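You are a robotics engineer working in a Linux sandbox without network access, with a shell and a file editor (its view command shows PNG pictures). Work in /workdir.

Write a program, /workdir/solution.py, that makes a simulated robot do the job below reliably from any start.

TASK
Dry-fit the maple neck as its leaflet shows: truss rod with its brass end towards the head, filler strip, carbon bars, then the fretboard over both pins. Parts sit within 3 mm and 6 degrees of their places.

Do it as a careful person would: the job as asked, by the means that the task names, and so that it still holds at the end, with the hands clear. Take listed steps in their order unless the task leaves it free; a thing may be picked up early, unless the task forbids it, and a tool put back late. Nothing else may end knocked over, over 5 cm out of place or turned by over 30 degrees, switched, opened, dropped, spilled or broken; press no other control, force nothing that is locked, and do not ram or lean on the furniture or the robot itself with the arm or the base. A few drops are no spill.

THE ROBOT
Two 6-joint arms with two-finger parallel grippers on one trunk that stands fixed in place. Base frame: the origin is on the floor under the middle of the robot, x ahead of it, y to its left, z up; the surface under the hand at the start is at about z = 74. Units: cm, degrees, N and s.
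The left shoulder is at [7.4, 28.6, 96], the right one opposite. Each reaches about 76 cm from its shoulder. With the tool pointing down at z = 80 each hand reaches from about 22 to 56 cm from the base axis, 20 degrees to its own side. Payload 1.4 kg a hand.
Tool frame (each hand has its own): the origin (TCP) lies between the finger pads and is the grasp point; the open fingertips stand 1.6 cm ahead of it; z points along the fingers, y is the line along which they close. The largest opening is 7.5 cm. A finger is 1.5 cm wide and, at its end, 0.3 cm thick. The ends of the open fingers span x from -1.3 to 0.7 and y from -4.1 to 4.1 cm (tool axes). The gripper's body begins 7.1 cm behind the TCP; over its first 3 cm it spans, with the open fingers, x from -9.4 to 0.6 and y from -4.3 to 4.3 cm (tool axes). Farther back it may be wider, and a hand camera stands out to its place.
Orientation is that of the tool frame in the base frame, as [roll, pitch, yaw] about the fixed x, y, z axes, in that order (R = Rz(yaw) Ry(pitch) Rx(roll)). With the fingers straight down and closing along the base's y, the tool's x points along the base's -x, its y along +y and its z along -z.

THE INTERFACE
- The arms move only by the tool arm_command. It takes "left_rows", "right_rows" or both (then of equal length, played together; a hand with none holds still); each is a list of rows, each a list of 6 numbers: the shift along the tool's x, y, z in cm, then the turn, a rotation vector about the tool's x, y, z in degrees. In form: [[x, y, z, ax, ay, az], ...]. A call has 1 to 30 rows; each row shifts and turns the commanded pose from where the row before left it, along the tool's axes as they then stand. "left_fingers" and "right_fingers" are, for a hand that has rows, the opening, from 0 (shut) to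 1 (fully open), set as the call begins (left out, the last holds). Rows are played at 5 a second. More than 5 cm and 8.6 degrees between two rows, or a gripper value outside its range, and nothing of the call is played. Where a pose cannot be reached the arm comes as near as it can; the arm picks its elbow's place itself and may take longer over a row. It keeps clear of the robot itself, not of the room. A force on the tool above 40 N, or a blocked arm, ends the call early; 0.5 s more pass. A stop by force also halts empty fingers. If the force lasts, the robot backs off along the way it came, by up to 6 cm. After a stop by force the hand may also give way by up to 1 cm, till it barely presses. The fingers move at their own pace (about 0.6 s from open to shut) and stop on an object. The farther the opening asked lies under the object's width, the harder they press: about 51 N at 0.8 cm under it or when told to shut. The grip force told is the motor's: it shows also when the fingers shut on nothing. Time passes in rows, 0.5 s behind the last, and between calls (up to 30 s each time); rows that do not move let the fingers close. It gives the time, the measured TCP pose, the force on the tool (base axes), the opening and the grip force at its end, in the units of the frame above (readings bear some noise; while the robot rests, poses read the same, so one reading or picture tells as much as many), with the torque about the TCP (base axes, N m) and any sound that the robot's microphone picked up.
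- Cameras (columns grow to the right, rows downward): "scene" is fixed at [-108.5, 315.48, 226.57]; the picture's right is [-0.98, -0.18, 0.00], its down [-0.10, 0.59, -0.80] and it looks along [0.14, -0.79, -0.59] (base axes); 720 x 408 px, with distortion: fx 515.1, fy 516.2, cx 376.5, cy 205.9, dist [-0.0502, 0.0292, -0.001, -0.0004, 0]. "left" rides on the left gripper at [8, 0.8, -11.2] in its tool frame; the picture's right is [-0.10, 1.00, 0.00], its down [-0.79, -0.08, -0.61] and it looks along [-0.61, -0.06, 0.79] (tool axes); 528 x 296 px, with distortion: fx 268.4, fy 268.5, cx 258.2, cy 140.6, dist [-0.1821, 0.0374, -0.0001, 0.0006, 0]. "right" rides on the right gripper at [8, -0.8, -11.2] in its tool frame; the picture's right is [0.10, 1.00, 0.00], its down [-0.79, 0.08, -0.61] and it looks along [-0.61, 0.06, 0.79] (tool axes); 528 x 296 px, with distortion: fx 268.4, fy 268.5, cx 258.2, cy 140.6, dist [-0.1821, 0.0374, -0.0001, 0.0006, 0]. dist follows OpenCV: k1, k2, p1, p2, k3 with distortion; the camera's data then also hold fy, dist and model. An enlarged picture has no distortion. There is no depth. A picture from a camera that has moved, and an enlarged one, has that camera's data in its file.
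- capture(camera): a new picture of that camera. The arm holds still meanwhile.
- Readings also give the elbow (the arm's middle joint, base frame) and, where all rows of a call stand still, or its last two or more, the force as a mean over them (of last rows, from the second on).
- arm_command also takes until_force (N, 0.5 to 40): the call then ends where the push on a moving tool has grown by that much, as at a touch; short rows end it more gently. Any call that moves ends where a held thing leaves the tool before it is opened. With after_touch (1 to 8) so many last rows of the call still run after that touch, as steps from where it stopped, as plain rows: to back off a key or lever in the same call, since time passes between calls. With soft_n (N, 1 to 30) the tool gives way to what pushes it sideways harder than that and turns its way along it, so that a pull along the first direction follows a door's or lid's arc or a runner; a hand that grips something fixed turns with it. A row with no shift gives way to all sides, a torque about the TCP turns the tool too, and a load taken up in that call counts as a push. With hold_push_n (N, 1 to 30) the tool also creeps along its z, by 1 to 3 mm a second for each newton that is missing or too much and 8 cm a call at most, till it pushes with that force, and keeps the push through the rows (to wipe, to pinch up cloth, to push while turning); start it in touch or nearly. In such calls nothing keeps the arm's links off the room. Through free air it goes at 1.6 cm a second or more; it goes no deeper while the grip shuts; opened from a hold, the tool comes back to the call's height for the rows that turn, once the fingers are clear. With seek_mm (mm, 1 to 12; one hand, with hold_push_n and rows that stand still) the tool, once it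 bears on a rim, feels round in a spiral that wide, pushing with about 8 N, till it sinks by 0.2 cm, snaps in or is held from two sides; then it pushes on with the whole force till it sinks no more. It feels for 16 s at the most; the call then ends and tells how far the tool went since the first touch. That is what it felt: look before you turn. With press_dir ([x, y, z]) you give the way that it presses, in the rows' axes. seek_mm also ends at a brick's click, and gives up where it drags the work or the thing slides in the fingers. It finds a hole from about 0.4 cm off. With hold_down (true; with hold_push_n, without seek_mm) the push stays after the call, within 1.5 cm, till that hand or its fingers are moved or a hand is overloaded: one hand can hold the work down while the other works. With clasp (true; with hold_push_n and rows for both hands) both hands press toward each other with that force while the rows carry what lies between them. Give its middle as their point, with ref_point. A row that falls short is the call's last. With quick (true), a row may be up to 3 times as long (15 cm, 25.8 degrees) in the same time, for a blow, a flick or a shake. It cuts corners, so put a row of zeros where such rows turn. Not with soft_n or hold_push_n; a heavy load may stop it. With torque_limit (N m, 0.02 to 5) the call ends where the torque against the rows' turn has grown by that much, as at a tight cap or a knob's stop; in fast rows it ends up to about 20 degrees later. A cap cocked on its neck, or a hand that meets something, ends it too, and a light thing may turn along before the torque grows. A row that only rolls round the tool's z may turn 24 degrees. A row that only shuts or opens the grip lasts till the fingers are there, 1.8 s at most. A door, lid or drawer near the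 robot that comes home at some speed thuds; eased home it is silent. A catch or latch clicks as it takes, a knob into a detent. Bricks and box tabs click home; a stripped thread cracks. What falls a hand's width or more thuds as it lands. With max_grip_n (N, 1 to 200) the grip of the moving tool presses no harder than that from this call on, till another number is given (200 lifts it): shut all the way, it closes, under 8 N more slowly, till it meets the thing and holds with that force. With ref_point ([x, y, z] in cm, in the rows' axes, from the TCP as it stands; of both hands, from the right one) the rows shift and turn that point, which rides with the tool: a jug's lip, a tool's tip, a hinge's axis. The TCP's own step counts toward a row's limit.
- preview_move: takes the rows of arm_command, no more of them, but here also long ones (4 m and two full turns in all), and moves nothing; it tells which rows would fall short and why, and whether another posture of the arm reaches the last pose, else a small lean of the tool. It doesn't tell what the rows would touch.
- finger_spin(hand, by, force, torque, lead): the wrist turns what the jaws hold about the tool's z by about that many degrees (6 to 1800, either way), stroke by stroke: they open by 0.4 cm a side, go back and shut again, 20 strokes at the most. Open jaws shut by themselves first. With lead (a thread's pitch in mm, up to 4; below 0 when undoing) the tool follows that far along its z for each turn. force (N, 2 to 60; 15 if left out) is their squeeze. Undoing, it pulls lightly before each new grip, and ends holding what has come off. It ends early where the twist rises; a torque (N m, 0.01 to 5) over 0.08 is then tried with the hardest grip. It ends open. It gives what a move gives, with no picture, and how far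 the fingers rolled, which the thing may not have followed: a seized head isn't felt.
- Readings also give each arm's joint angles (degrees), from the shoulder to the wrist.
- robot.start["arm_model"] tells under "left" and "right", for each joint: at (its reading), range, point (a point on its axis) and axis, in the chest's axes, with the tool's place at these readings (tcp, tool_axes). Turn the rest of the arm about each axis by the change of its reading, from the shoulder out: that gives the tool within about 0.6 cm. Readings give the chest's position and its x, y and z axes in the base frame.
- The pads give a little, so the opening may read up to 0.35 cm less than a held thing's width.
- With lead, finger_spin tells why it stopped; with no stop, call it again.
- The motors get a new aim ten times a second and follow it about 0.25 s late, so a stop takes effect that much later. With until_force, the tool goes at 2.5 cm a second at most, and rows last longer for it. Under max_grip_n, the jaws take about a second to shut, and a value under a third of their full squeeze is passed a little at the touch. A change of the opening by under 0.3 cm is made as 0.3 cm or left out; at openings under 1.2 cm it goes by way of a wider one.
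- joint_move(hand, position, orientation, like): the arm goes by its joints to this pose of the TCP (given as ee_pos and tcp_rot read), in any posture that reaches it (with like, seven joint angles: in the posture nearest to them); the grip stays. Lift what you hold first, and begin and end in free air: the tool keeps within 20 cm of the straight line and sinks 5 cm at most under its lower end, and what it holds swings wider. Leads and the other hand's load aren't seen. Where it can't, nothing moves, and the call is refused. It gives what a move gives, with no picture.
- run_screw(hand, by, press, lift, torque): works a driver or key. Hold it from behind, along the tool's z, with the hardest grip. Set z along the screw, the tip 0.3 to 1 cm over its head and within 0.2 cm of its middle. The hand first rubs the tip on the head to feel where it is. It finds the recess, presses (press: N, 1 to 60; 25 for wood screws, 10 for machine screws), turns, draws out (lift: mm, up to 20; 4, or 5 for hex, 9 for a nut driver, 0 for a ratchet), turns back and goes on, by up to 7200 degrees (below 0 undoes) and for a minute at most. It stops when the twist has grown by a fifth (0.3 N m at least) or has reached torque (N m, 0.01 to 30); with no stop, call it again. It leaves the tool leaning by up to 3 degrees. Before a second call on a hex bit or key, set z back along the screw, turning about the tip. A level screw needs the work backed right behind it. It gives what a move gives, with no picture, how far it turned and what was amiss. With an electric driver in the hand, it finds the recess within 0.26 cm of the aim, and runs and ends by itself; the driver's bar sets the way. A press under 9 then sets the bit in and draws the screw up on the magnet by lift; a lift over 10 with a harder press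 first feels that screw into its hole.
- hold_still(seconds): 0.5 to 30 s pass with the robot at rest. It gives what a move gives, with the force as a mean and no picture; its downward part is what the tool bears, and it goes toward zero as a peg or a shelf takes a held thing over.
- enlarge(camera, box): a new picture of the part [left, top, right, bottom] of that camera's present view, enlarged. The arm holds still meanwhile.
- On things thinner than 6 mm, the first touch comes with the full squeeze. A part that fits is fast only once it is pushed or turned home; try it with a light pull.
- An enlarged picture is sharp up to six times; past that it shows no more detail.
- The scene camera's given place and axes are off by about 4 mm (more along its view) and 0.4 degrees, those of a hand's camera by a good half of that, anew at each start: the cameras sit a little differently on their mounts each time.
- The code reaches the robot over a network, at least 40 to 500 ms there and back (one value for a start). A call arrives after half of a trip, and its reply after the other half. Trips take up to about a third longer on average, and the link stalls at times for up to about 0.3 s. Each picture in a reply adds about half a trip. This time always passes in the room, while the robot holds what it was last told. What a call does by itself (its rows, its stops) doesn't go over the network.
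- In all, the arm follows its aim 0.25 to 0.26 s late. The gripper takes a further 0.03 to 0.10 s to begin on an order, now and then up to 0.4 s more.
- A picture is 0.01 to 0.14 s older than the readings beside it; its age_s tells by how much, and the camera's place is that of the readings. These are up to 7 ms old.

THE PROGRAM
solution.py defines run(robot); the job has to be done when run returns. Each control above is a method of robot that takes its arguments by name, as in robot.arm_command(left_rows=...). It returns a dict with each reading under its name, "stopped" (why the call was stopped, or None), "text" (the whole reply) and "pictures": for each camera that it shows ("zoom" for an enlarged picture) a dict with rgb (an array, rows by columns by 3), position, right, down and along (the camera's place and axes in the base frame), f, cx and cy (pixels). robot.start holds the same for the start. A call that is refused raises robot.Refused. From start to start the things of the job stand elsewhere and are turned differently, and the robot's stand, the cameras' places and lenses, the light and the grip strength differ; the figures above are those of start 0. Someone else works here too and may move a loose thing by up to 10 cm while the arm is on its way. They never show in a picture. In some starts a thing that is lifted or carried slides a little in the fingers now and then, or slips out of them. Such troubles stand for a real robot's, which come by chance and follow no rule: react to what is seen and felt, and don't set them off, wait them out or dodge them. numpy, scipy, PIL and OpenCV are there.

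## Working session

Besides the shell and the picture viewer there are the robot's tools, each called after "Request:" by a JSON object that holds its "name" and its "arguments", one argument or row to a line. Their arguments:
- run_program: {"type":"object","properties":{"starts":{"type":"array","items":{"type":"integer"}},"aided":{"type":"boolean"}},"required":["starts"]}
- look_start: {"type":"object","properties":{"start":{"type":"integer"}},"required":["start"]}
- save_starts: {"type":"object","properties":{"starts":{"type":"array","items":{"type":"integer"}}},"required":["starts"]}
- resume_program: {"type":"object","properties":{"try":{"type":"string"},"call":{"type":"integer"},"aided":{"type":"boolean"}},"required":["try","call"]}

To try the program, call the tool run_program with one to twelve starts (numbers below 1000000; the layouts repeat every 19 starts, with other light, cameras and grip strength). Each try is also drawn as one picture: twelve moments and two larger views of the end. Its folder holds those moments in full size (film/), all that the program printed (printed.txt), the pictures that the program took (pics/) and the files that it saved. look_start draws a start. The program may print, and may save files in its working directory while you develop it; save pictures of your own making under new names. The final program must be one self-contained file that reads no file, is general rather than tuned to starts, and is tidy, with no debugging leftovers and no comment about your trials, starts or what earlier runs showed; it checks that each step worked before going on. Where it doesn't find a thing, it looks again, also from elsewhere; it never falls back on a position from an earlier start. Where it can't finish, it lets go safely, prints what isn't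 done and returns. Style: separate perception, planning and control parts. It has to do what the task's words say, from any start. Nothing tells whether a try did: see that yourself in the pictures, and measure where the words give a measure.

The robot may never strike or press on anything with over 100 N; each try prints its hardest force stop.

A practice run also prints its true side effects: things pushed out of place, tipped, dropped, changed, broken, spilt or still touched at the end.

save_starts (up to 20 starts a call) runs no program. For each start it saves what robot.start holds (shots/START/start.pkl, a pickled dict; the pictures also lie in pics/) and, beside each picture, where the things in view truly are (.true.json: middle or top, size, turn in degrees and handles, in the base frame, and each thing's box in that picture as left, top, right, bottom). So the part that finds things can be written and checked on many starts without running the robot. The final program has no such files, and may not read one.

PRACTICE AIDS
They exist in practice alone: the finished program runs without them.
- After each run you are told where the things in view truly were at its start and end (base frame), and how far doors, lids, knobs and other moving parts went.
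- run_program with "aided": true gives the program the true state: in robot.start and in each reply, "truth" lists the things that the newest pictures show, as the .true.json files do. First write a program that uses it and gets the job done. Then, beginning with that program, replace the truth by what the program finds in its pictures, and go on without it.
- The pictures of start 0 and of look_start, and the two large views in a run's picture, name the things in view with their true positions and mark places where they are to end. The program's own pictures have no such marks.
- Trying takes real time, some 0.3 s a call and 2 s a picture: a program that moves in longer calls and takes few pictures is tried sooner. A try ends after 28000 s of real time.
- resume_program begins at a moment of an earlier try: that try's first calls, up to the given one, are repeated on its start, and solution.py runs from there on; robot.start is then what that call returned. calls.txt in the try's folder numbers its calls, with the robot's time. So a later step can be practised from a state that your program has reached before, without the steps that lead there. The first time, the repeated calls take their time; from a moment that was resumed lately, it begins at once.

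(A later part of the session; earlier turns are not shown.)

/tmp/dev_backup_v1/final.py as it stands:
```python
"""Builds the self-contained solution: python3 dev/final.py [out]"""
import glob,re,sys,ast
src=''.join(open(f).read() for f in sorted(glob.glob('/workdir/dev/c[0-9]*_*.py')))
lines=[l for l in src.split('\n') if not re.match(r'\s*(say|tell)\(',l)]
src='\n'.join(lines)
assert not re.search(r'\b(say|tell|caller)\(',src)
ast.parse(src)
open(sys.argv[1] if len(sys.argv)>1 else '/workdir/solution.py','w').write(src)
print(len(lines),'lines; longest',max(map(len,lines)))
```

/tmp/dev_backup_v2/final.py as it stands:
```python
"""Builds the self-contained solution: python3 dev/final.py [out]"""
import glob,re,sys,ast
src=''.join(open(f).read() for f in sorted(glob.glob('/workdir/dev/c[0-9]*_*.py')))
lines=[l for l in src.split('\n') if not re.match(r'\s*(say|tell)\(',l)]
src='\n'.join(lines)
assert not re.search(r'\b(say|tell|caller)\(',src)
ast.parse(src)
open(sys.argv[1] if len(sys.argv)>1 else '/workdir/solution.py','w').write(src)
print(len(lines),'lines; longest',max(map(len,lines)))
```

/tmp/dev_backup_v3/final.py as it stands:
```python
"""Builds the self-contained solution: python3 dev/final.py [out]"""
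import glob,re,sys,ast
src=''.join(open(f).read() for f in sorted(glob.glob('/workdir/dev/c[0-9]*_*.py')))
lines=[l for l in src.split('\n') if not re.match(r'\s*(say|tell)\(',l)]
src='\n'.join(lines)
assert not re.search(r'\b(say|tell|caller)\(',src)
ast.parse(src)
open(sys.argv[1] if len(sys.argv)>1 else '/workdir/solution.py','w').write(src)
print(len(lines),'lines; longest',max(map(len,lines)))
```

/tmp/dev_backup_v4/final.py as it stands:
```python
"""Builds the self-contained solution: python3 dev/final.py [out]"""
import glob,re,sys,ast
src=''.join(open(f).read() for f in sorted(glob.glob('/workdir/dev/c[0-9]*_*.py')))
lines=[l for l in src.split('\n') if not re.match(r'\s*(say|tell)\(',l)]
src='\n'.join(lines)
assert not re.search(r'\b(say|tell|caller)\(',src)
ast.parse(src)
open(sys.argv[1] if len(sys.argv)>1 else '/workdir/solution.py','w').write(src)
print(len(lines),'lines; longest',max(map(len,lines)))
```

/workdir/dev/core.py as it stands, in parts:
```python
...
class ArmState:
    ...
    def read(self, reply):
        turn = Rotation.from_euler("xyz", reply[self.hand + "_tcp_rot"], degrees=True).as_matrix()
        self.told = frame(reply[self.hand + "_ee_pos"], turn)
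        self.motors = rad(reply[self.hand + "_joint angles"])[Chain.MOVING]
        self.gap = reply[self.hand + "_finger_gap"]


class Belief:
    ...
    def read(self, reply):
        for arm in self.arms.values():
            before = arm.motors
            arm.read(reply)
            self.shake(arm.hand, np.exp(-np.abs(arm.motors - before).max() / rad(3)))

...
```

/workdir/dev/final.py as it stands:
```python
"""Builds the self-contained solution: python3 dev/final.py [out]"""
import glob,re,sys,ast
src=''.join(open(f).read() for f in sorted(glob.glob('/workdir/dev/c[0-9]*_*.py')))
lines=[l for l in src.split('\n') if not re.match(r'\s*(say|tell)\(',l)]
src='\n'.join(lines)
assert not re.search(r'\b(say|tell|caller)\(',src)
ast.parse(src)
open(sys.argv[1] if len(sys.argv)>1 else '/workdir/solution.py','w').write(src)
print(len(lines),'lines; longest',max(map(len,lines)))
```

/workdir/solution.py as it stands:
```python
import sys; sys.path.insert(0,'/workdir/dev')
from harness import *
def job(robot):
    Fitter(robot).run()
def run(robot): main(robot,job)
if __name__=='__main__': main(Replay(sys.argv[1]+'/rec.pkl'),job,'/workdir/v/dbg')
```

```bash
cd /workdir; python3 dev/seat.py 063; cat dev/ends.py; sed -n 205,375p dev/c9_job.py
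```

```text
0 rod(1.20 -0.00 76.3 t0 y0) str(-0.10 0.00 77.1 t0 y0) bar+(0.10 1.40 76.9 t0 y0) bar-(0.10 -1.40 76.9 t0 y0)
1 rod(1.27 -0.00 76.3 t0 y0) str(-0.14 -0.00 77.1 t0 y0) bar+(-0.07 1.34 76.9 t0 y0) bar-(-0.07 -1.34 76.9 t0 y0)
10 rod(1.10 -0.00 76.3 t0 y0) str(-0.10 0.00 77.1 t0 y0) bar+(-0.10 1.40 76.9 t0 y0) bar-(-0.10 -1.40 76.9 t0 y0)
12 rod(1.20 -0.00 76.3 t0 y0) str(0.00 0.00 77.1 t0 y0) bar+(-0.10 1.30 76.9 t0 y0) bar-(-0.10 -1.40 76.9 t0 y0)
14 rod(1.20 -0.00 76.3 t0 y0) str(-0.10 0.00 77.1 t0 y0) bar+(0.00 1.40 76.9 t0 y0) bar-(-0.10 -1.30 76.9 t0 y0)
15 rod(1.10 -0.00 76.3 t0 y0) str(-0.20 0.00 77.1 t0 y0) bar+(-0.10 1.40 76.9 t0 y0) bar-(-0.10 -1.40 76.9 t0 y0)
4 rod(1.13 -0.00 76.3 t0 y0) str(-0.07 -0.07 77.1 t0 y0) bar+(0.07 1.34 76.9 t0 y0) bar-(0.14 -1.41 76.9 t0 y0)
5 rod(1.10 -0.00 76.3 t0 y0) str(-0.10 0.00 77.1 t0 y0) bar+(-0.10 1.40 76.9 t0 y0) bar-(-0.00 -1.40 76.9 t0 y0)
import sys,re,glob,cv2,numpy as np
rows=[]
for d in sorted(glob.glob(f'/workdir/runs/{sys.argv[1]}_start*'))[int(sys.argv[2]):int(sys.argv[3])]:
    L=[l.split() for l in open(d+'/calls.txt') if l[0].isdigit()]
    s=''.join({'arm_command':'a','capture':'c','enlarge':'e','joint_move':'J'}.get(l[3],'?') for l in L)
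    P=[p for p in sorted(glob.glob(d+'/pics/*.png')) if '/000_' not in p]
    idx=[i for i,c in enumerate(s) if c in 'ce']; assert len(P)==len(idx),(len(P),len(idx)); pic=dict(zip(idx,P))
    M=[m for m in re.finditer('aaaaca?cea?ce',s)]
    ims=[]
    for m in (M[0],M[3]):
        for i in range(m.start(),m.end()):
            if s[i]=='e':
                im=cv2.resize(cv2.imread(pic[i]),(480,270),interpolation=cv2.INTER_AREA); cv2.putText(im,f'{d[-3:]} #{i+1}',(4,18),0,.6,(0,255,255),2); ims.append(im)
    rows.append(np.hstack(ims))
cv2.imwrite('/workdir/v/'+sys.argv[4],np.vstack(rows))
        driver.lift_part(part, 6)
        self.check_hold()
        belief.loosen(part, (0.1, 0.02, 0.05, 0.5, 1.0, 0.3))
        self.peek()
        self.look_closely()
        say(part.name, 'in hand', belief.arms[hand].gap, (inverse(belief.local(part)) @ inverse(grip))[:3, 3], np.degrees(turn_of(belief.local(part) @ grip)))
        return True

    def check_grip(self):
        part, thickness = self.part, self.belief.thickness(self.hand)
        say('thickness %.2f' % thickness)
        self.belief.feel(self.hand, part)
        if thickness > 0.3 and abs(thickness - part.width) > (0.87 if part.kind == "board" else 0.1):
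            raise Cramped(f"the {part.name} is caught by its corners, or another part with it")
        self.check_hold()

    def take_hold(self):
        """The part now rides with the hand; a strip is squared up between the pads."""
        belief, part = self.belief, self.part
        belief.loosen(part, (0.08, 0.3, 0.06, 4, 0.3, 2))
        belief.hand_over(part, self.hand)
        if part.kind != "board":
            closing = belief.local(part)[1]  # the tool's y in the part's axes, and the part's offset along it
            rates = np.zeros((3, len(belief.state)))
            rates[:, part.slot] = np.eye(6)[[1, 3, 5]]
            surprise = np.sign(closing[1]) * np.array([-closing[3], closing[2], -closing[0]])
            belief.learn(rates, surprise, (0.03, rad(0.4), rad(0.3)))


class Passing(Pick):
    """The other hand takes a held part over in the air. It comes at the part's true top, so the part ends upright."""

    def __init__(self, scout, part, change):
        super().__init__(scout, part, other(part.holder))
        self.change = change  # from the part's frame to its upright one

    def over(self, goal, height, around=0.0):
        upright = self.belief.pose(self.part) @ self.change @ frame(turn=around * X_AXIS)
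        return self.planner.posture(self.hand, upright @ raised(inverse(self.change) @ goal, height))

    def lose(self):
        raise Trouble(f"the {self.part.name} does not show in the fingers")

    def run(self, hold, grip):
        belief, driver, part, hand = self.belief, self.driver, self.part, self.hand
        goal = self.change @ grip
        driver.travel(self.watcher, hold)
        belief.shake(self.watcher, 0, 3)
        for around in rad([-40, 40]):  # views from aside tell how far off it is
            if driver.travel_to_any(hand, [self.over(goal, PASS_GAP + 1, around)]):
                self.size_up()
        driver.travel(hand, self.over(goal, PASS_GAP), FULL_GAP)
        self.size_up()
        outward = {self.watcher: belief.pose(part)[:3, 2], hand: (belief.pose(part) @ self.change)[:3, 2]}
        try:
            self.reach_down(goal, part.size[1] + SPARES[0], (0.5, 0.2, 0.1), -roll_of(self.change))
            driver.fingers(hand, 0)
            say('pass gap', belief.arms[hand].gap)
            if abs(belief.thickness(hand) / part.size[1] - 1) > 0.25:
                raise Trouble(f"the {hand} hand did not get hold of the {part.name}")
            belief.reframe(part, self.change)
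            part.set_overturned(False)
            self.take_hold()
            part.source = None
        finally:
            free = other(part.holder)
            driver.fingers(free, FULL_GAP)
            driver.follow(free, [self.planner.posture(free, frame(PASS_GAP * outward[free]) @ belief.tool(free))], 4)
        self.check_hold()
        belief.loosen(part, (0.1, 0.02, 0.1, 2, 1.5, 0.3))
        self.peek()

    def size_up(self):
        if not self.belief.in_fingers(self.watcher, self.part):
            self.lose()
        self.scout.look(self.hand, [self.part])
        self.peek()


class Placing(Handling):
    """Sets a held part down on the neck aslant, one end first. It is steered by that end and by its middle.

    A strip's middle is where the fingers hold it.
    """

    # How closely the leading end (x, y, z) and the middle (y, z) have to follow a step.
    ENTERING = (0.3, 0.06, 0.2, 0.1, 0.8)
    POISED = (0.06, 0.08, 0.2, 0.08, 0.3)
    SINKING = (0.1, 0.1, 0.15, 0.1, 0.1)
    ZIGZAG = np.array([1, -1, 1, -1, 1, -1, 0.5, 0])

    def __init__(self, scout, part):
        super().__init__(scout, part, part.holder)
        self.face(self.belief.pose(self.neck))
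        self.lead = self.end if part.kind in ("bar", "board") else -1  # the middle channel has a wall at the heel only
        ends = (PINS if part.kind == "board" else part.axis(2))[::-self.lead]
        middle = ends.mean(axis=0) if part.kind == "board" else apply(inverse(self.belief.local(part)), TIP_Z * Z_AXIS) * X_AXIS
        self.marks = np.array([ends[0], middle, ends[1]]) - part.height * Z_AXIS

    def standing(self):
        """For the underside's leading end, middle and other end: the offset from its place, and the height over the neck."""
        pose = inverse(self.belief.pose(self.neck)) @ self.belief.pose(self.part)
        return apply(pose, self.marks) - (self.marks + self.part.seat) * (1, 1, 0)

    def off(self, where):
        """The shift that is still needed to get to where: the leading end's x, y, z and the middle's y, z."""
        return where - self.standing().ravel()[[0, 1, 2, 4, 5]]

    def slanted(self, where):
        """The part's pose when it has got to where."""
        x, _, end, y, middle = where
        pitch = (middle - end) / (self.marks[0, 0] - self.marks[1, 0])
        shift = (*self.part.seat[:2] + (x, y), middle + pitch * self.marks[1, 0])
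        return self.belief.pose(self.neck) @ frame(shift, pitch * Y_AXIS) @ frame(self.part.height * Z_AXIS)

    def posture_for(self, where, height=0):
        return self.planner.over(self.hand, self.slanted(where) @ inverse(self.belief.local(self.part)), height)

    def tips_below(self):
        """How far the lowest fingertip reaches below the part's underside."""
        half = self.belief.arms[self.hand].gap / 2
        tips = apply(inverse(self.belief.local(self.part)), [(x, y, TIP_Z) for x in TIP_X for y in (-half, half)])
        return -tips[:, 2].min() - self.part.height

    def measure(self):
        self.check_hold()
        verdicts = [self.peek(), self.watch(self.watcher, self.end, 14)]
        if ABSENT in verdicts:
            self.belief.loosen(self.part, (0.8, 0.05, 0.2, 1, 3, 0.5))
            self.look_closely()
            verdicts = [self.peek(), self.watch(self.watcher, self.end, 14)]
        say(caller(), ''.join('-' if v is None else 'nesW'[v] for v in verdicts), self.standing().ravel())
        if not any(verdicts):
            raise Trouble(f"the {self.part.name} does not show in the fingers")

    def carry(self, where):
        """Brings the part over its place, and the watcher beside it."""
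        dipped = np.subtract(where, (0, 0, 1.5, 0, 0))
        postures = np.array([self.posture_for(where, 3.5), self.posture_for(where), self.posture_for(dipped)])
        self.driver.travel(self.hand, postures[0])
        self.check_hold()
        self.post(self.watcher, self.slanted(where), self.end, postures)
        self.belief.loosen(self.part, (0.3, 0.02, 0.05, 0.5, 1.0, 0.2))
        self.look_closely()

    def hover(self, where):
        for _ in range(4):
            self.driver.approach(self.hand, self.posture_for(where))
            self.measure()
            if (np.abs(self.off(where)) < (0.35, 0.35, 0.45, 0.25, 0.35)).all():
                break

    def steer(self, shift, tolerance, sways=np.zeros((1, 5))):
        """Shifts the leading end and the middle by so much, with these sways on the way."""
        points = apply(self.belief.pose(self.part), self.marks[:2])
        onward = self.planner.small_step(self.hand, points, shift, tolerance)
        aside = [self.planner.small_step(self.hand, points, sway, tolerance, True) for sway in sways]
        self.driver.step_by(self.hand, np.outer(np.linspace(0, 1, len(sways) + 1)[1:], onward) + aside)
        self.belief.loosen(self.part, (0.08, 0.01, 0.04, 0.3, 0.4, 0.1))
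        self.measure()

    def settle(self, where, tolerance, within):
        """Steers toward where till the part is within so much of it, and tells whether it got there."""
        for _ in range(4):
            if (np.abs(self.off(where)) < within).all():
                break
            self.steer(self.off(where), tolerance)
        return (np.abs(self.off(where)) < within).all()

    def withdraw(self):
        self.driver.lift(self.hand, 2.5)
```

View /workdir/runs/063_start15/film.png

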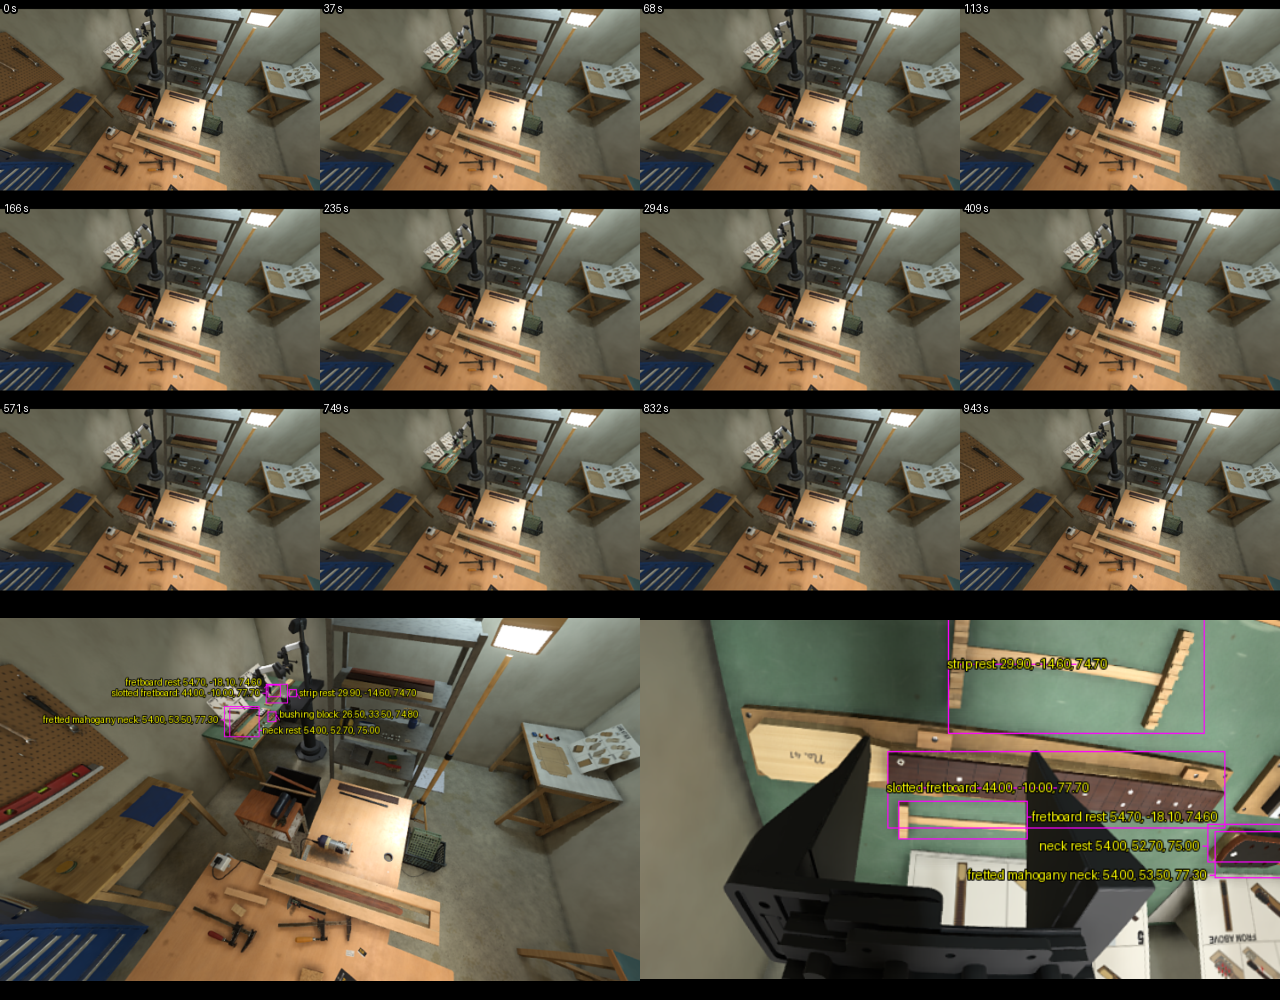

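```bash
cd /workdir; cp -r dev /tmp/dev_backup_v5 2>/dev/null; python3 dev/final.py; cp solution.py dev/final_v2.txt; python3 -m pyflakes solution.py 2>&1 | head; python3 - <<'E'
import ast,re,collections
src=open('solution.py').read(); t=ast.parse(src)
words=collections.Counter(re.findall(r'[A-Za-z_][A-Za-z_0-9]*',src))
for n in ast.walk(t):
    if isinstance(n,(ast.FunctionDef,ast.ClassDef)) and words[n.name]<2: print('unused def',n.name,n.lineno)
    if isinstance(n,ast.Name) and isinstance(n.ctx,ast.Store) and words[n.id]<2: print('unused name',n.id,n.lineno)
    if isinstance(n,ast.Attribute) and isinstance(n.ctx,ast.Store) and words[n.attr]<2: print('unused attr',n.attr,n.lineno)
for f in ast.walk(t):
    if isinstance(f,ast.FunctionDef):
        st={n.id for n in ast.walk(f) if isinstance(n,ast.Name) and isinstance(n.ctx,ast.Store)}|{a.arg for a in f.args.args}
        ld={n.id for n in ast.walk(f) if isinstance(n,ast.Name) and isinstance(n.ctx,ast.Load)}
        u=st-ld-{'_','self'}
        if u: print('unused local',f.name,f.lineno,u)
L=src.split('\n'); print(collections.Counter((len(l)>120,len(l)>130) for l in L))
print([ (i+1,l) for i,l in enumerate(L) if 'print(' in l or 'open(' in l or 'truth' in l])
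E
sed -n 1,540p solution.py
```

```text
2594 lines; longest 140
python3.13: No module named pyflakes
unused local neck_pattern 932 {'blue'}
unused local rod_pattern 938 {'green'}
unused local filler_pattern 942 {'blue'}
unused local keep_out_of 1015 {'votes'}
unused local add 1022 {'votes'}
unused local draw 2079 {'goal'}
Counter({(False, False): 2528, (True, False): 52, (True, True): 14})
[(2588, '            print(f"Not fitted: {\', \'.join(part.name for part in remaining)} ({trouble}).")')]
import contextlib
import itertools

import cv2
import numpy as np
from scipy.spatial import ConvexHull
from scipy.spatial.transform import Rotation

rad = np.radians
HANDS = ("left", "right")
X_AXIS, Y_AXIS, Z_AXIS = np.eye(3)


# ======================================================================================
# Geometry (cm and radians; poses are 4 x 4 matrices, twists are (shift, turn))
# ======================================================================================

CROSS = np.array([np.cross(np.eye(3), axis) for axis in np.eye(3)]).reshape(3, 9)


def skew(v):
    return (v @ CROSS).reshape(3, 3)


def rotation(vector):
    vector = np.asarray(vector, float)
    angle = np.linalg.norm(vector, axis=-1)[..., None, None]
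    k = (vector @ CROSS).reshape(*vector.shape[:-1], 3, 3) / (angle + 1e-30)
    return np.eye(3) + np.sin(angle) * k + (1 - np.cos(angle)) * k @ k


def turn_of(matrix):
    return Rotation.from_matrix(matrix[..., :3, :3]).as_rotvec()


def pose_of(matrix, shift):
    pose = np.zeros((*np.broadcast_shapes(np.shape(matrix)[:-2], np.shape(shift)[:-1]), 4, 4))
    pose[..., :3, :3], pose[..., :3, 3], pose[..., 3, 3] = matrix, shift, 1
    return pose


def frame(shift=(0, 0, 0), turn=(0, 0, 0)):
    return pose_of(turn if np.ndim(turn) == 2 else rotation(turn), shift)


def inverse(pose):
    matrix = np.swapaxes(pose[..., :3, :3], -1, -2)
    return pose_of(matrix, -(matrix @ pose[..., :3, 3:])[..., 0])


def apply(pose, points):
    shift = pose[:3, 3] if pose.ndim == 2 else pose[..., None, :3, 3]
    return np.asarray(points, float) @ np.swapaxes(pose[..., :3, :3], -1, -2) + shift


def turned_about(point, matrix):
    return pose_of(matrix, point - matrix @ point)


def adjoint(pose):
    """Maps a twist in the pose's own axes to a twist about the base's origin."""
    r = pose[:3, :3]
    return np.block([[r, skew(pose[:3, 3]) @ r], [np.zeros((3, 3)), r]])


def unit(v):
    return v / (np.linalg.norm(v, axis=-1, keepdims=True) + 1e-12)


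def heading(pose):
    return np.arctan2(pose[1, 0], pose[0, 0])


def roll_of(pose):
    return np.arctan2(pose[2, 1], pose[2, 2])


class Hull:
    """A convex solid."""

    def __init__(self, corners):
        self.corners = np.asarray(corners, float)
        planes = ConvexHull(self.corners).equations
        self.planes = planes[np.unique(planes.round(5), axis=0, return_index=True)[1]]

    def blocks(self, eye, points, margin):
        """Which lines of sight from eye to the points pass within margin of the solid."""
        start = self.planes[:, :3] @ eye + self.planes[:, 3] - margin
        rate = (points - eye) @ self.planes[:, :3].T
        at = -start / np.where(np.abs(rate) < 1e-9, 1e-9, rate)
        enter = np.where(rate < 0, at, 0).max(axis=1)
        leave = np.where(rate >= 0, at, 1).min(axis=1)
        return np.maximum(enter, 0) < np.minimum(leave, 1)

    def distance(self, points):
        """A lower bound of the points' distance; negative inside."""
        return (points @ self.planes[:, :3].T + self.planes[:, 3]).max(axis=-1)


def box(xs, ys, zs):
    return Hull([(x, y, z) for x in xs for y in ys for z in zs])


class Chain:
    """Forward and inverse kinematics of one arm. Postures and poses may come in arrays of any shape."""

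    MOVING = [0, 1, 3, 4, 5, 6]
    LEVEL = rad([0, 0, 90, 0, 90, 0])  # the upper arm stands upright, and the forearm and the tool point ahead
    MASSES = np.array([0, 1.47, 0.98, 0.46, 0.4, 0.8])
    LINK_BALLS, BALLS = 12, 21          # so many spheres enclose the links, and so many the whole arm
    HAND_BALLS = np.array([(-4.5, 0, -14, 4.5), (-4.5, -3.5, -8.5, 5), (-4.5, 3.5, -8.5, 5), (3, 0, -12.5, 3),
                           (8, 0, -12, 3.2), (-1.2, -3.3, -2.5, 2.8), (-1.2, 3.3, -2.5, 2.8), (0, -3, 0.5, 1.5),
                           (0, 3, 0.5, 1.5)])

    def __init__(self, start, hand):
        model = start["arm_model"][hand]
        chest = frame(start["chest position"], Rotation.from_matrix(np.transpose(start["chest axes"])).as_matrix())
        self.low, self.high = (rad(model["range"])[self.MOVING] + rad([3, -3])).T
        self.low[2] = max(self.low[2], rad(24))  # the elbow stays on one side of its straight position
        self.home = rad(model["at"])[self.MOVING]
        self.points = apply(chest, model["point"])[self.MOVING]
        self.axes = unit(np.array(model["axis"])[self.MOVING]) @ chest[:3, :3].T
        self.tool = chest @ frame(model["tcp"], Rotation.from_matrix(np.transpose(model["tool_axes"])).as_matrix())
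        self.tool, self.points, self.axes = self.links(self.LEVEL)
        self.home = self.LEVEL

    def links(self, q):
        """The tool's pose, and a point and the direction of each joint's axis."""
        turns = rotation((q - self.home)[..., None] * self.axes)
        pose, points, axes = np.broadcast_to(np.eye(4), (*q.shape[:-1], 4, 4)), [], []
        for joint, (point, axis) in enumerate(zip(self.points, self.axes)):
            points.append(pose[..., :3, :3] @ point + pose[..., :3, 3])
            axes.append(pose[..., :3, :3] @ axis)
            pose = pose @ turned_about(point, turns[..., joint, :, :])
        return pose @ self.tool, np.stack(points, axis=-2), np.stack(axes, axis=-2)

    def forward(self, q):
        return self.links(q)[0]

    def twists(self, q):
        """The tool's twist, about the base's origin, for each joint."""
        _, points, axes = self.links(q)
        return np.c_[np.cross(points, axes), axes].T

    def inverse(self, tool):
        """The posture for a tool pose, in closed form; NaN where the arm is too short."""
        p, axes = self.points, self.axes
        wrist = p[5] + (p[4] - p[5]) @ axes[5] * axes[5]
        upper, fore, last = (complex(*(b - a)[::2]) for a, b in ((p[1], p[2]), (p[2], p[3]), (p[3], wrist)))
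        goal = tool[..., :3, :3] @ apply(inverse(self.tool), wrist) + tool[..., :3, 3] - p[0]
        yaw = np.arctan2(goal[..., 1], goal[..., 0])
        turn = rotation(-yaw[..., None] * Z_AXIS) @ tool[..., :3, :3]
        pitch, swing = np.arctan2(turn[..., 2, 2], turn[..., 0, 2]), np.arcsin(np.clip(turn[..., 1, 2], -1, 1))
        reach = (np.hypot(goal[..., 0], goal[..., 1]) + 1j * goal[..., 2] - complex(*(p[1] - p[0])[::2])
                 - last * np.exp(1j * pitch))
        cosine = (abs(reach) ** 2 - abs(upper) ** 2 - abs(fore) ** 2) / (2 * abs(upper * fore))
        bend = np.arccos(np.where(np.abs(cosine) <= 1, cosine, np.nan))
        elbow = bend + np.angle(fore / upper)
        shoulder = np.angle((upper + fore * np.exp(-1j * elbow)) * np.conj(reach))
        roll = np.arctan2(turn[..., 1, 0], turn[..., 1, 1])
        signs = np.sign([axes[0, 2], 1, 1, 1, axes[4, 2], axes[5, 0]])
        angles = np.stack([yaw, shoulder, elbow, -pitch - shoulder - elbow, swing, roll], axis=-1)
        return self.LEVEL + signs * ((angles + np.pi) % (2 * np.pi) - np.pi)

    def room(self, q):
        """How far each joint is from its nearer limit; negative beyond it."""
        return np.nan_to_num(np.minimum(q - self.low, self.high - q), nan=-1)

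    def weight_torques(self, q):
        tool, p, axes = self.links(q)
        centres = np.concatenate([(p[..., :-1, :] + p[..., 1:, :]) / 2, (2 * p[..., 5:, :] + tool[..., None, :3, 3]) / 3], -2)
        carried = np.triu(np.tile(self.MASSES, (6, 1)))
        levers = carried @ centres - carried.sum(axis=1)[:, None] * p
        return (axes * np.cross(levers, -0.0981 * Z_AXIS)).sum(axis=-1)

    def balls(self, q):
        """Spheres (x, y, z, radius) that enclose the links, the gripper and the camera."""
        tool, p, _ = self.links(q)
        along = np.r_[np.linspace(1, 3, 11), 4]
        links = np.maximum(1 - np.abs(along[:, None] - np.arange(6)), 0) @ p
        centres = np.concatenate([links, apply(tool, self.HAND_BALLS[:, :3])], axis=-2)
        radii = np.broadcast_to(np.r_[[4.5] * self.LINK_BALLS, self.HAND_BALLS[:, 3]], centres.shape[:-1])
        return np.concatenate([centres, radii[..., None]], axis=-1)


def clearance(balls, others):
    """The least gap between each set of spheres and the other spheres."""
    others = others.reshape(-1, 4)
    squares = (balls[..., None, :3] ** 2).sum(axis=-1) + (others[:, :3] ** 2).sum(axis=1) - 2 * balls[..., :3] @ others[:, :3].T
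    return (np.sqrt(np.abs(squares)) - balls[..., 3:] - others[:, 3]).min(axis=(-2, -1))


def pointing_down(facing, lean=0.0, roll=0.0):
    """A tool orientation: the camera faces this heading, the fingers lean toward it and roll round it."""
    turns = [rotation(np.multiply.outer(*pair)) for pair in ((facing, Z_AXIS), (roll, X_AXIS), (lean, -Y_AXIS))]
    return turns[0] @ turns[1] @ turns[2] @ np.diag([-1.0, 1, -1])


def raised(pose, height):
    return frame(height * Z_AXIS) @ pose


# ======================================================================================
# Models of the things. The neck, the board and each strip have their own frame:
# x toward the head, z up, the origin on the top face.
# ======================================================================================

TABLE_Z = 74.0
REST_HEIGHT = 1.2       # the rests hold the parts this far over the table
NECK_HEIGHT = 3.4       # the neck's top face over the table
NECK_LENGTH = 46.0
SIDE_CHANNEL_Y = 1.38
PINS = np.array([(-21.8, 1.9, 0.0), (21.5, -1.5, 0.0)])  # at the heel and at the head
PIN_HEIGHT = 0.62
SLEEVE_X, NUT_X = -1.1, 20.55  # the middles of the truss rod's blue sleeve and of its brass end
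DOTS = [(14.57, 0), (8.63, 0), (3.34, 0), (-1.37, 0), (-7.5, 1.1), (-7.5, -1.1), (-12.64, 0), (-15.6, 0), (-18.24, 0)]
JIG_HALF_WIDTH = 5.0    # the jig's plate and clamps reach this far from the neck's middle
SUPPORT_X = 13.0        # the board's rest bears it this far from its middle
TIP_Z = 1.6             # the fingertips ahead of the TCP
TIP_X = (-0.5, 0.6)     # the span of their flat end
FULL_GAP = 7.5

# How the colour (red, green, blue) changes across an edge, toward its left.
ANY_STEP, BRIGHTER = np.array([(0, 0, 0), (0.4, 0.5, 0.1)])
REDDER, BLUER, YELLOWER = np.array([(0.7, -0.7, 0), (-0.7, 0, 0.7), (0.6, 0, -0.6)])


class Shape:
    """The edges of a rigid thing that show in pictures, and the solids that hide what lies behind."""

    def __init__(self, tolerance, solids=(), finest=np.inf):
        self.tolerance = tolerance  # how far the real edges may lie from these
        self.finest = finest        # edges this close to each other have to show apart
        self.solids = list(solids)
        self.screens = []           # the solids that may hide some of the thing's own edges
        self.points, self.along, self.inward, self.step = np.zeros((4, 0, 3))
        self.faces = np.zeros((0, 2, 3))
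        self.edge, self.long = np.zeros(0, int), np.zeros(0, bool)

    def add(self, points, along, faces, step, long):
        count = len(points)
        along = np.broadcast_to(along, (count, 3))
        self.points = np.r_[self.points, points]
        self.along = np.r_[self.along, along]
        self.inward = np.r_[self.inward, np.cross(faces[0], along)]
        self.faces = np.r_[self.faces, np.broadcast_to(faces, (count, 2, 3))]
        self.edge = np.r_[self.edge, np.full(count, self.edge.max(initial=-1) + 1)]
        self.step = np.r_[self.step, np.tile(step, (count, 1))]
        self.long = np.r_[self.long, np.full(count, long)]

    def line(self, a, b, faces=(Z_AXIS, Z_AXIS), step=ANY_STEP):
        """An edge between two faces, of which the first lies on its left."""
        a, b = np.array(a, float), np.array(b, float)
        length = np.linalg.norm(b - a)
        gap = min(0.25 * length, 0.25)
        steps = np.linspace(gap, length - gap, max(3, int(length / 0.12)))
        self.add(a + np.outer(steps / length, b - a), (b - a) / length, faces, step, length > 8)

    def border(self, corners, z=0.0, step=ANY_STEP):
        """Edges from corner to corner of a level face, which lies on the left of the way."""
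        for a, b in zip(corners, corners[1:]):
            self.line((*a, z), (*b, z), step=step)

    def ring(self, centre, radius, step):
        """A level circle; step is the change of colour toward its inside."""
        angles = np.linspace(0, 2 * np.pi, 12, endpoint=False)
        outward = np.c_[np.cos(angles), np.sin(angles), 0 * angles]
        self.add(centre + radius * outward, np.cross(Z_AXIS, outward), (Z_AXIS, Z_AXIS), step, False)

    def slab(self, corners, height):
        """All edges of a flat solid whose top face has these corners, counterclockwise."""
        top = np.array([(*corner, 0.0) for corner in corners])
        down = -height * Z_AXIS
        sides = np.cross(unit(np.roll(top, -1, axis=0) - top), Z_AXIS)
        for a, b, side, side_before in zip(top, np.roll(top, -1, axis=0), sides, np.roll(sides, 1, axis=0)):
            self.line(a, b, (Z_AXIS, side))
            self.line(a + down, b + down, (side, -Z_AXIS))
            self.line(a, a + down, (side, side_before))
        self.solids.append(Hull(np.r_[top, top + down]))


def rectangle(x0, x1, half_width, y=0.0):
    return [(x0, y - half_width), (x1, y - half_width), (x1, y + half_width), (x0, y + half_width)]


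def neck_shape():
    """The neck on its jig, which still shows when the board covers the neck."""
    outline = [(23, 2.35), (-23, 3.0), (-23, -3.0), (23, -2.35)]
    shape = Shape(0.008, [Hull([(x, y, z) for x, y in outline for z in (-0.06, -NECK_HEIGHT)])], 0.62)
    slot = [(23, -0.52), (20.4, -0.52), (20.4, -0.36), (-20.6, -0.36), (-20.6, 0.36), (20.4, 0.36), (20.4, 0.52),
            (23, 0.52)]
    for rim in (outline + slot, *(rectangle(-18.6, 18.6, 0.31, side * SIDE_CHANNEL_Y)[::-1] for side in (-1, 1))):
        shape.border(rim + rim[:1], step=BRIGHTER)
    shape.border(np.roll(rectangle(-25.49, 23, JIG_HALF_WIDTH), 2, axis=0).tolist(), -2.23)
    for side in (-1, 1):
        shape.ring((-24.31, 4.1 * side, -2.17), 0.37, BLUER)
        for x in (-18, 18):  # a clamp and its screw
            shape.border([(x + side * dx, side * y) for dx, y in ((1.98, 3.1), (1.98, 4.69), (-1.98, 4.69), (-1.98, 3.1))], -1.34)
            shape.ring((x, 3.8 * side, -1.27), 0.37, BLUER)
            shape.solids.append(box((x - 2, x + 2), (2.4 * side, 4.7 * side), (-2.2, -1.4)))
    shape.solids.append(box((-25.4, 42), (-4.95, 4.95), (-NECK_HEIGHT, -2.3)))
    shape.screens = shape.solids
    return shape


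def strip_shape(length, width, height):
    shape = Shape(0.025)
    shape.slab(rectangle(-length / 2, length / 2, width / 2), height)
    return shape


def rod_shape(length, width, height):
    shape, half = Shape(0.03, [box((19.45, length / 2), (-0.4, 0.4), (-0.42 - height / 2, 0.42 - height / 2))]), width / 2
    shape.slab(rectangle(-length / 2, 19.42, half), height)
    sleeve = np.abs(shape.points[:, 0] - SLEEVE_X) < 19.05  # its edges are rounded
    shape.points[sleeve] -= 0.03 * np.sign(shape.points[sleeve] + height / 2 * Z_AXIS) * (0, 1, 1)
    for x, step in ((-20.15, BLUER), (17.95, -BLUER), (19.47, YELLOWER)):  # steel, blue sleeve, steel, brass
        shape.line((x, half, 0), (x, -half, 0), step=step)
        shape.line((x, -half, 0), (x, -half, -height), (-Y_AXIS, -Y_AXIS), step)
        shape.line((x, half, -height), (x, half, 0), (Y_AXIS, Y_AXIS), step)
    return shape


def board_shape(face_up):
    shape = Shape(0.015)
    shape.slab([(23, 2.3), (-23, 2.95), (-23, -2.95), (23, -2.3)], 0.6)
    if face_up:
        for dot in DOTS:
            shape.ring((*dot, 0), 0.305, BRIGHTER)
        for hole in PINS:
            shape.ring(hole, 0.38, BRIGHTER)
            shape.ring(hole, 0.205, -BRIGHTER)
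    return shape


def fingertip_shape():
    """The outline of the fully open fingers' ends, as the hand's own camera sees it."""
    shape = Shape(0.008)
    for side in (-1, 1):
        for a, b in (((-0.45, 0, 1.6), (0.5, 0, 1.6)), ((-0.65, 0, 1.48), (-1.95, 0, -0.08)),
                     ((0.6, 0.29, 1.5), (0.6, 0.6, -0.2)), ((0.6, 0.02, 1.6), (0.6, 0.2, 1.6))):
            a, b = ((x, side * (y + 3.785), z) for x, y, z in (a, b))
            shape.line(a, b, (-Z_AXIS, X_AXIS))
    return shape


def finger_solids(side):
    """One finger in the tool's axes, as it stands with the gripper shut."""
    sections = [(TIP_Z, TIP_X[0], 0.28), (-0.5, -2.3, 0.75), (-3.7, -5.2, 2.1), (-5.0, -9.3, 2.5), (-6.8, -9.3, 2.5)]
    return [Hull([(x, side * y, z) for z, back, thick in pair for x in (back, 0.6) for y in (0, thick)])
            for pair in zip(sections, sections[1:])]


FINGERS = {side: finger_solids(side) for side in (-1, 1)}
BEAM_FRONT = 15.7  # the trunk's beam carries the arms, and reaches this far over the table
BEAM = box((-15, BEAM_FRONT), (-41.5, 41.5), (79.5, 86.6))
TRUNK = [box((-15, 16.5), (-42, 42), (74, 88)), box((0, 12), (-35, 35), (74, 99)), box((-5, 5), (-5, 5), (74, 140))]
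GRIPPER_BODY = box((-9.6, 0.8), (-4.6, 4.6), (-13.0, -6.7))
HAND_CAMERA = box((7.2, 10.4), (-2.1, 2.1), (-13.6, -10.4))


# ======================================================================================
# Perception 1: fitting a shape's edges to a picture
# ======================================================================================

class Picture:
    def __init__(self, data):
        self.rgb = cv2.GaussianBlur(np.asarray(data["rgb"], np.float32), (0, 0), 0.7)
        self.size = np.array(self.rgb.shape[1::-1])
        self.focal = np.array([data["f"], data.get("fy") or data["f"]])
        self.centre = np.array([data["cx"], data["cy"]]) - 0.5
        self.dist = data.get("dist")
        axes = np.transpose([data["right"], data["down"], data["along"]])
        self.told_pose = frame(data["position"], Rotation.from_matrix(axes).as_matrix())

    def project(self, points):
        """Pixels of points in the camera's axes; far outside the picture for points out of view."""
        xy = points[..., :2] / np.maximum(points[..., 2:], 1e-3)
        r2 = (xy ** 2).sum(axis=-1, keepdims=True)
        if self.dist is not None:
            k1, k2, p1, p2, k3 = self.dist
            r = np.minimum(r2, 3.0)
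            skewed = 2 * xy * (xy @ [[p2], [p1]]) + r * [p2, p1]
            xy = xy * (1 + r * (k1 + r * (k2 + r * k3))) + skewed
        return np.where((r2 < 3.0) & (points[..., 2:] > 1), xy * self.focal + self.centre, -1e4)

    def contains(self, pixels, border=0):
        return ((pixels >= border) & (pixels <= self.size - 1 - border)).all(axis=-1)

    def colours(self, pixels):
        flat = pixels.reshape(-1, 2).astype(np.float32)
        grid = np.r_[flat, np.zeros((-len(flat) % 500 + 500, 2), np.float32)].reshape(-1, 500, 2)
        found = cv2.remap(self.rgb, grid, None, cv2.INTER_LINEAR, borderMode=cv2.BORDER_REPLICATE)
        return found.reshape(-1, 3)[:len(flat)].reshape(*pixels.shape[:-1], 3)


class EdgeSamples:
    """Spaced points of a shape's visible edges, with the colour steps found across each of them."""

    STEP = 0.5  # pixels between the places tried across an edge

    def __init__(self, picture, shape, pose, hidden):
        """pose is the shape's in the camera's axes; hidden tells which points in these axes are covered."""
        points = apply(pose, shape.points)
        pixels = picture.project(points)
        facing = np.einsum("nfk,nk->nf", shape.faces @ pose[:3, :3].T, -unit(points)).max(axis=1) > 0.08
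        slant = np.abs((np.cross(shape.along, shape.inward) @ pose[:3, :3].T * unit(points)).sum(axis=1))
        resolved = shape.finest * (slant + 1e-9) * picture.focal[0] > 1.6 * points[:, 2]
        index = np.flatnonzero(facing & resolved & picture.contains(pixels, 4))
        walked = np.cumsum(np.minimum(np.linalg.norm(np.diff(pixels[index], axis=0, prepend=0), axis=1), 20))
        spacing = np.where(shape.long[index], 9, 2.5)
        index = index[(np.diff(walked // spacing, prepend=-1) != 0) | (np.diff(shape.edge[index], prepend=-1) != 0)]
        index = index[~hidden(points[index])]
        for solid in shape.screens:
            index = index[~solid.blocks(inverse(pose)[:3, 3], shape.points[index], 0.05)]

        self.picture, self.shape, self.index, self.count = picture, shape, index, len(index)
        self.pixels, self.long = pixels[index], shape.long[index]
        self.tangents = unit(self.pixels_at(pose, 0.01 * shape.along[index]) - self.pixels)
        self.normals = self.tangents @ [[0, 1], [-1, 0]]
        inward = self.pixels_at(pose, 0.01 * shape.inward[index]) - self.pixels
        self.normals *= np.where((inward * self.normals).sum(axis=1) < 0, -1, 1)[:, None]
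        self.rates = self.rates_at(pose)
        # The points of one edge err together, so a long edge counts as a few independent points only.
        company = np.bincount(shape.edge[index], minlength=1)[shape.edge[index]]
        self.share = np.minimum(1, np.where(self.long, 4, 2) / np.maximum(company, 1))
        self.error = np.hypot(0.3, shape.tolerance * picture.focal[0] / points[index, 2])

    def pixels_at(self, pose, shift=0):
        return self.picture.project(apply(pose, self.shape.points[self.index] + shift))

    def offsets_at(self, pose):
        return ((self.pixels_at(pose) - self.pixels) * self.normals).sum(axis=1)

    def rates_at(self, pose):
        """How far each point moves across its edge, in pixels, for a twist in the shape's axes."""
        here = self.offsets_at(pose)
        slope = np.transpose([((self.pixels_at(pose, 1e-3 * axis) - self.pixels) * self.normals).sum(axis=1) - here
                              for axis in np.eye(3)]) / 1e-3
        return np.c_[slope, np.cross(self.shape.points[self.index], slope)]

    def scan(self, reach):
        """Finds the steps within reach pixels: their strength (0 to 1) and exact offset for each place tried."""
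        half = int(reach / self.STEP) + 3
        self.places = np.arange(-half, half + 1) * self.STEP
        lines = self.pixels[:, None] + self.places[:, None] * self.normals[:, None]
        sideways = (self.tangents * np.where(self.long, 2.0, 0.6)[:, None])[:, None]
        profile = sum(self.picture.colours(lines + k * sideways) for k in (-1, 0, 1)) / 3
        change = np.gradient(profile, self.STEP, axis=1)
        step = self.shape.step[self.index, None]
        slope = np.where(step.any(axis=2), (change * step).sum(axis=2), np.sqrt((change ** 2).mean(axis=2)))
        before, after = np.roll(slope, 1, axis=1), np.roll(slope, -1, axis=1)
        peak = (slope >= before) & (slope > after) & (slope > 1.2) & self.picture.contains(lines, 1)
        peak[:, [0, -1]] = False
        contrast = np.maximum(slope, 0) / (profile.mean(axis=2) + 25)
        self.strength = peak * contrast ** 2 / (contrast ** 2 + 0.05 ** 2)
        self.exact = self.places + peak * self.STEP * (before - after) / 2 / np.minimum(before + after - 2 * slope, -1e-6)

    def pull(self, width):
        """Tables for each place: how much edge lies within about width pixels, and where."""
        kernel = np.exp(-0.5 * ((self.places[:, None] - self.places) / width) ** 2)
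        amount = self.strength @ kernel
        return amount, (self.strength * self.exact) @ kernel / (amount + 1e-9)

    def look_up(self, table, offsets):
        columns = np.clip(np.rint((offsets - self.places[0]) / self.STEP).astype(int), 0, len(self.places) - 1)
        return table[np.arange(self.count), columns]

    def information(self, weights, rates=None):
        rates = self.rates if rates is None else rates
        return rates.T @ (rates * (weights * self.share / self.error ** 2)[:, None])

    def best_twist(self, mean, spread, starts, reach):
        """Draws each start to the edges near it, and gives the twist that then fits best."""
        self.scan(reach)
        twists, prior = starts, np.linalg.inv(spread)
        squares = (self.rates[:, :, None] * self.rates[:, None, :]).reshape(-1, 36)
        finest = max(0.8, np.median(self.error))
        for width in np.geomspace(max(finest, min(reach / 6, 4)), finest, 3):
            amount, target = self.pull(width)
            for _ in range(3):
                offsets = twists @ self.rates.T
                near = self.look_up(amount, offsets)
                weights = near / (near + 0.25) * np.sqrt(self.share) / width ** 2
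                normal = (weights @ squares).reshape(-1, 6, 6) + prior
                drawn = (weights * self.look_up(target, offsets)) @ self.rates + prior @ mean
                twists = np.linalg.solve(normal, drawn[..., None])[..., 0]
        fit = np.minimum(self.look_up(amount, twists @ self.rates.T), 1) @ np.sqrt(self.share)
        return twists[np.argmax(fit - 0.25 * (((twists - mean) @ prior) * (twists - mean)).sum(axis=1))]

    def match(self):
        """Pairs each point with the step that lies on it, if there is one."""
        self.scan(3 * self.error.max() + 1)
        closeness = self.strength * np.exp(-0.5 * (self.exact / (0.5 + self.error[:, None])) ** 2)
        rows, columns = np.arange(self.count), closeness.argmax(axis=1)
        self.found, self.weights = self.exact[rows, columns], closeness[rows, columns]
        self.quality, self.end_quality = self.matched(self.index >= 0), self.matched(~self.long)
        self.evidence = np.sqrt(self.share) @ (np.minimum(1, 2.5 * self.weights) - 0.6)

    def matched(self, chosen):
        """The share of these points that lie on a step; NaN if they are too few to tell."""
        if chosen.sum() < 6:
            return np.nan
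        return np.average(np.minimum(1, 2.5 * self.weights[chosen]), weights=np.sqrt(self.share[chosen]))


def fit_shape(picture, shape, pose, spread, hidden):
    """The shape's pose that fits the picture best, near pose (spread: covariance of a twist), and its matches."""
    random = np.random.default_rng(0)
    best, open_spread = pose, spread
    for _ in range(4):
        samples = EdgeSamples(picture, shape, best, hidden)
        if samples.count < 8:
            return None, None
        doubt = np.sqrt(((samples.rates @ open_spread) * samples.rates).sum(axis=1))
        reach = np.clip(3 * np.percentile(doubt, 95) + 2, 4, 70)
        starts = random.multivariate_normal(np.zeros(6), 1.5 * open_spread, int(np.clip(12 * reach - 40, 4, 400)))
        starts[0] = 0
        back = inverse(best) @ pose
        twist = samples.best_twist(np.r_[back[:3, 3], turn_of(back)], spread, starts, reach)
        best = best @ frame(twist[:3], twist[3:])
        if reach < 6:
            break
        # The long edges are now in place; what they leave open is searched again.
        open_spread = np.linalg.inv(np.linalg.inv(open_spread) + 0.02 * samples.information(samples.long)
                                    + 1e-3 * samples.information(~samples.long))
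    samples = EdgeSamples(picture, shape, best, hidden)
    if samples.count < 8:
        return None, None
    samples.match()
    return best, samples


# ======================================================================================
# Perception 2: one estimate (a Kalman filter) of the arms' errors and the things' poses
# ======================================================================================

# What a picture shows of a thing: nothing; long edges, but no end where one should be; long edges only; an end too.
ABSENT, ENDLESS, SIDES, WHOLE = range(4)
```

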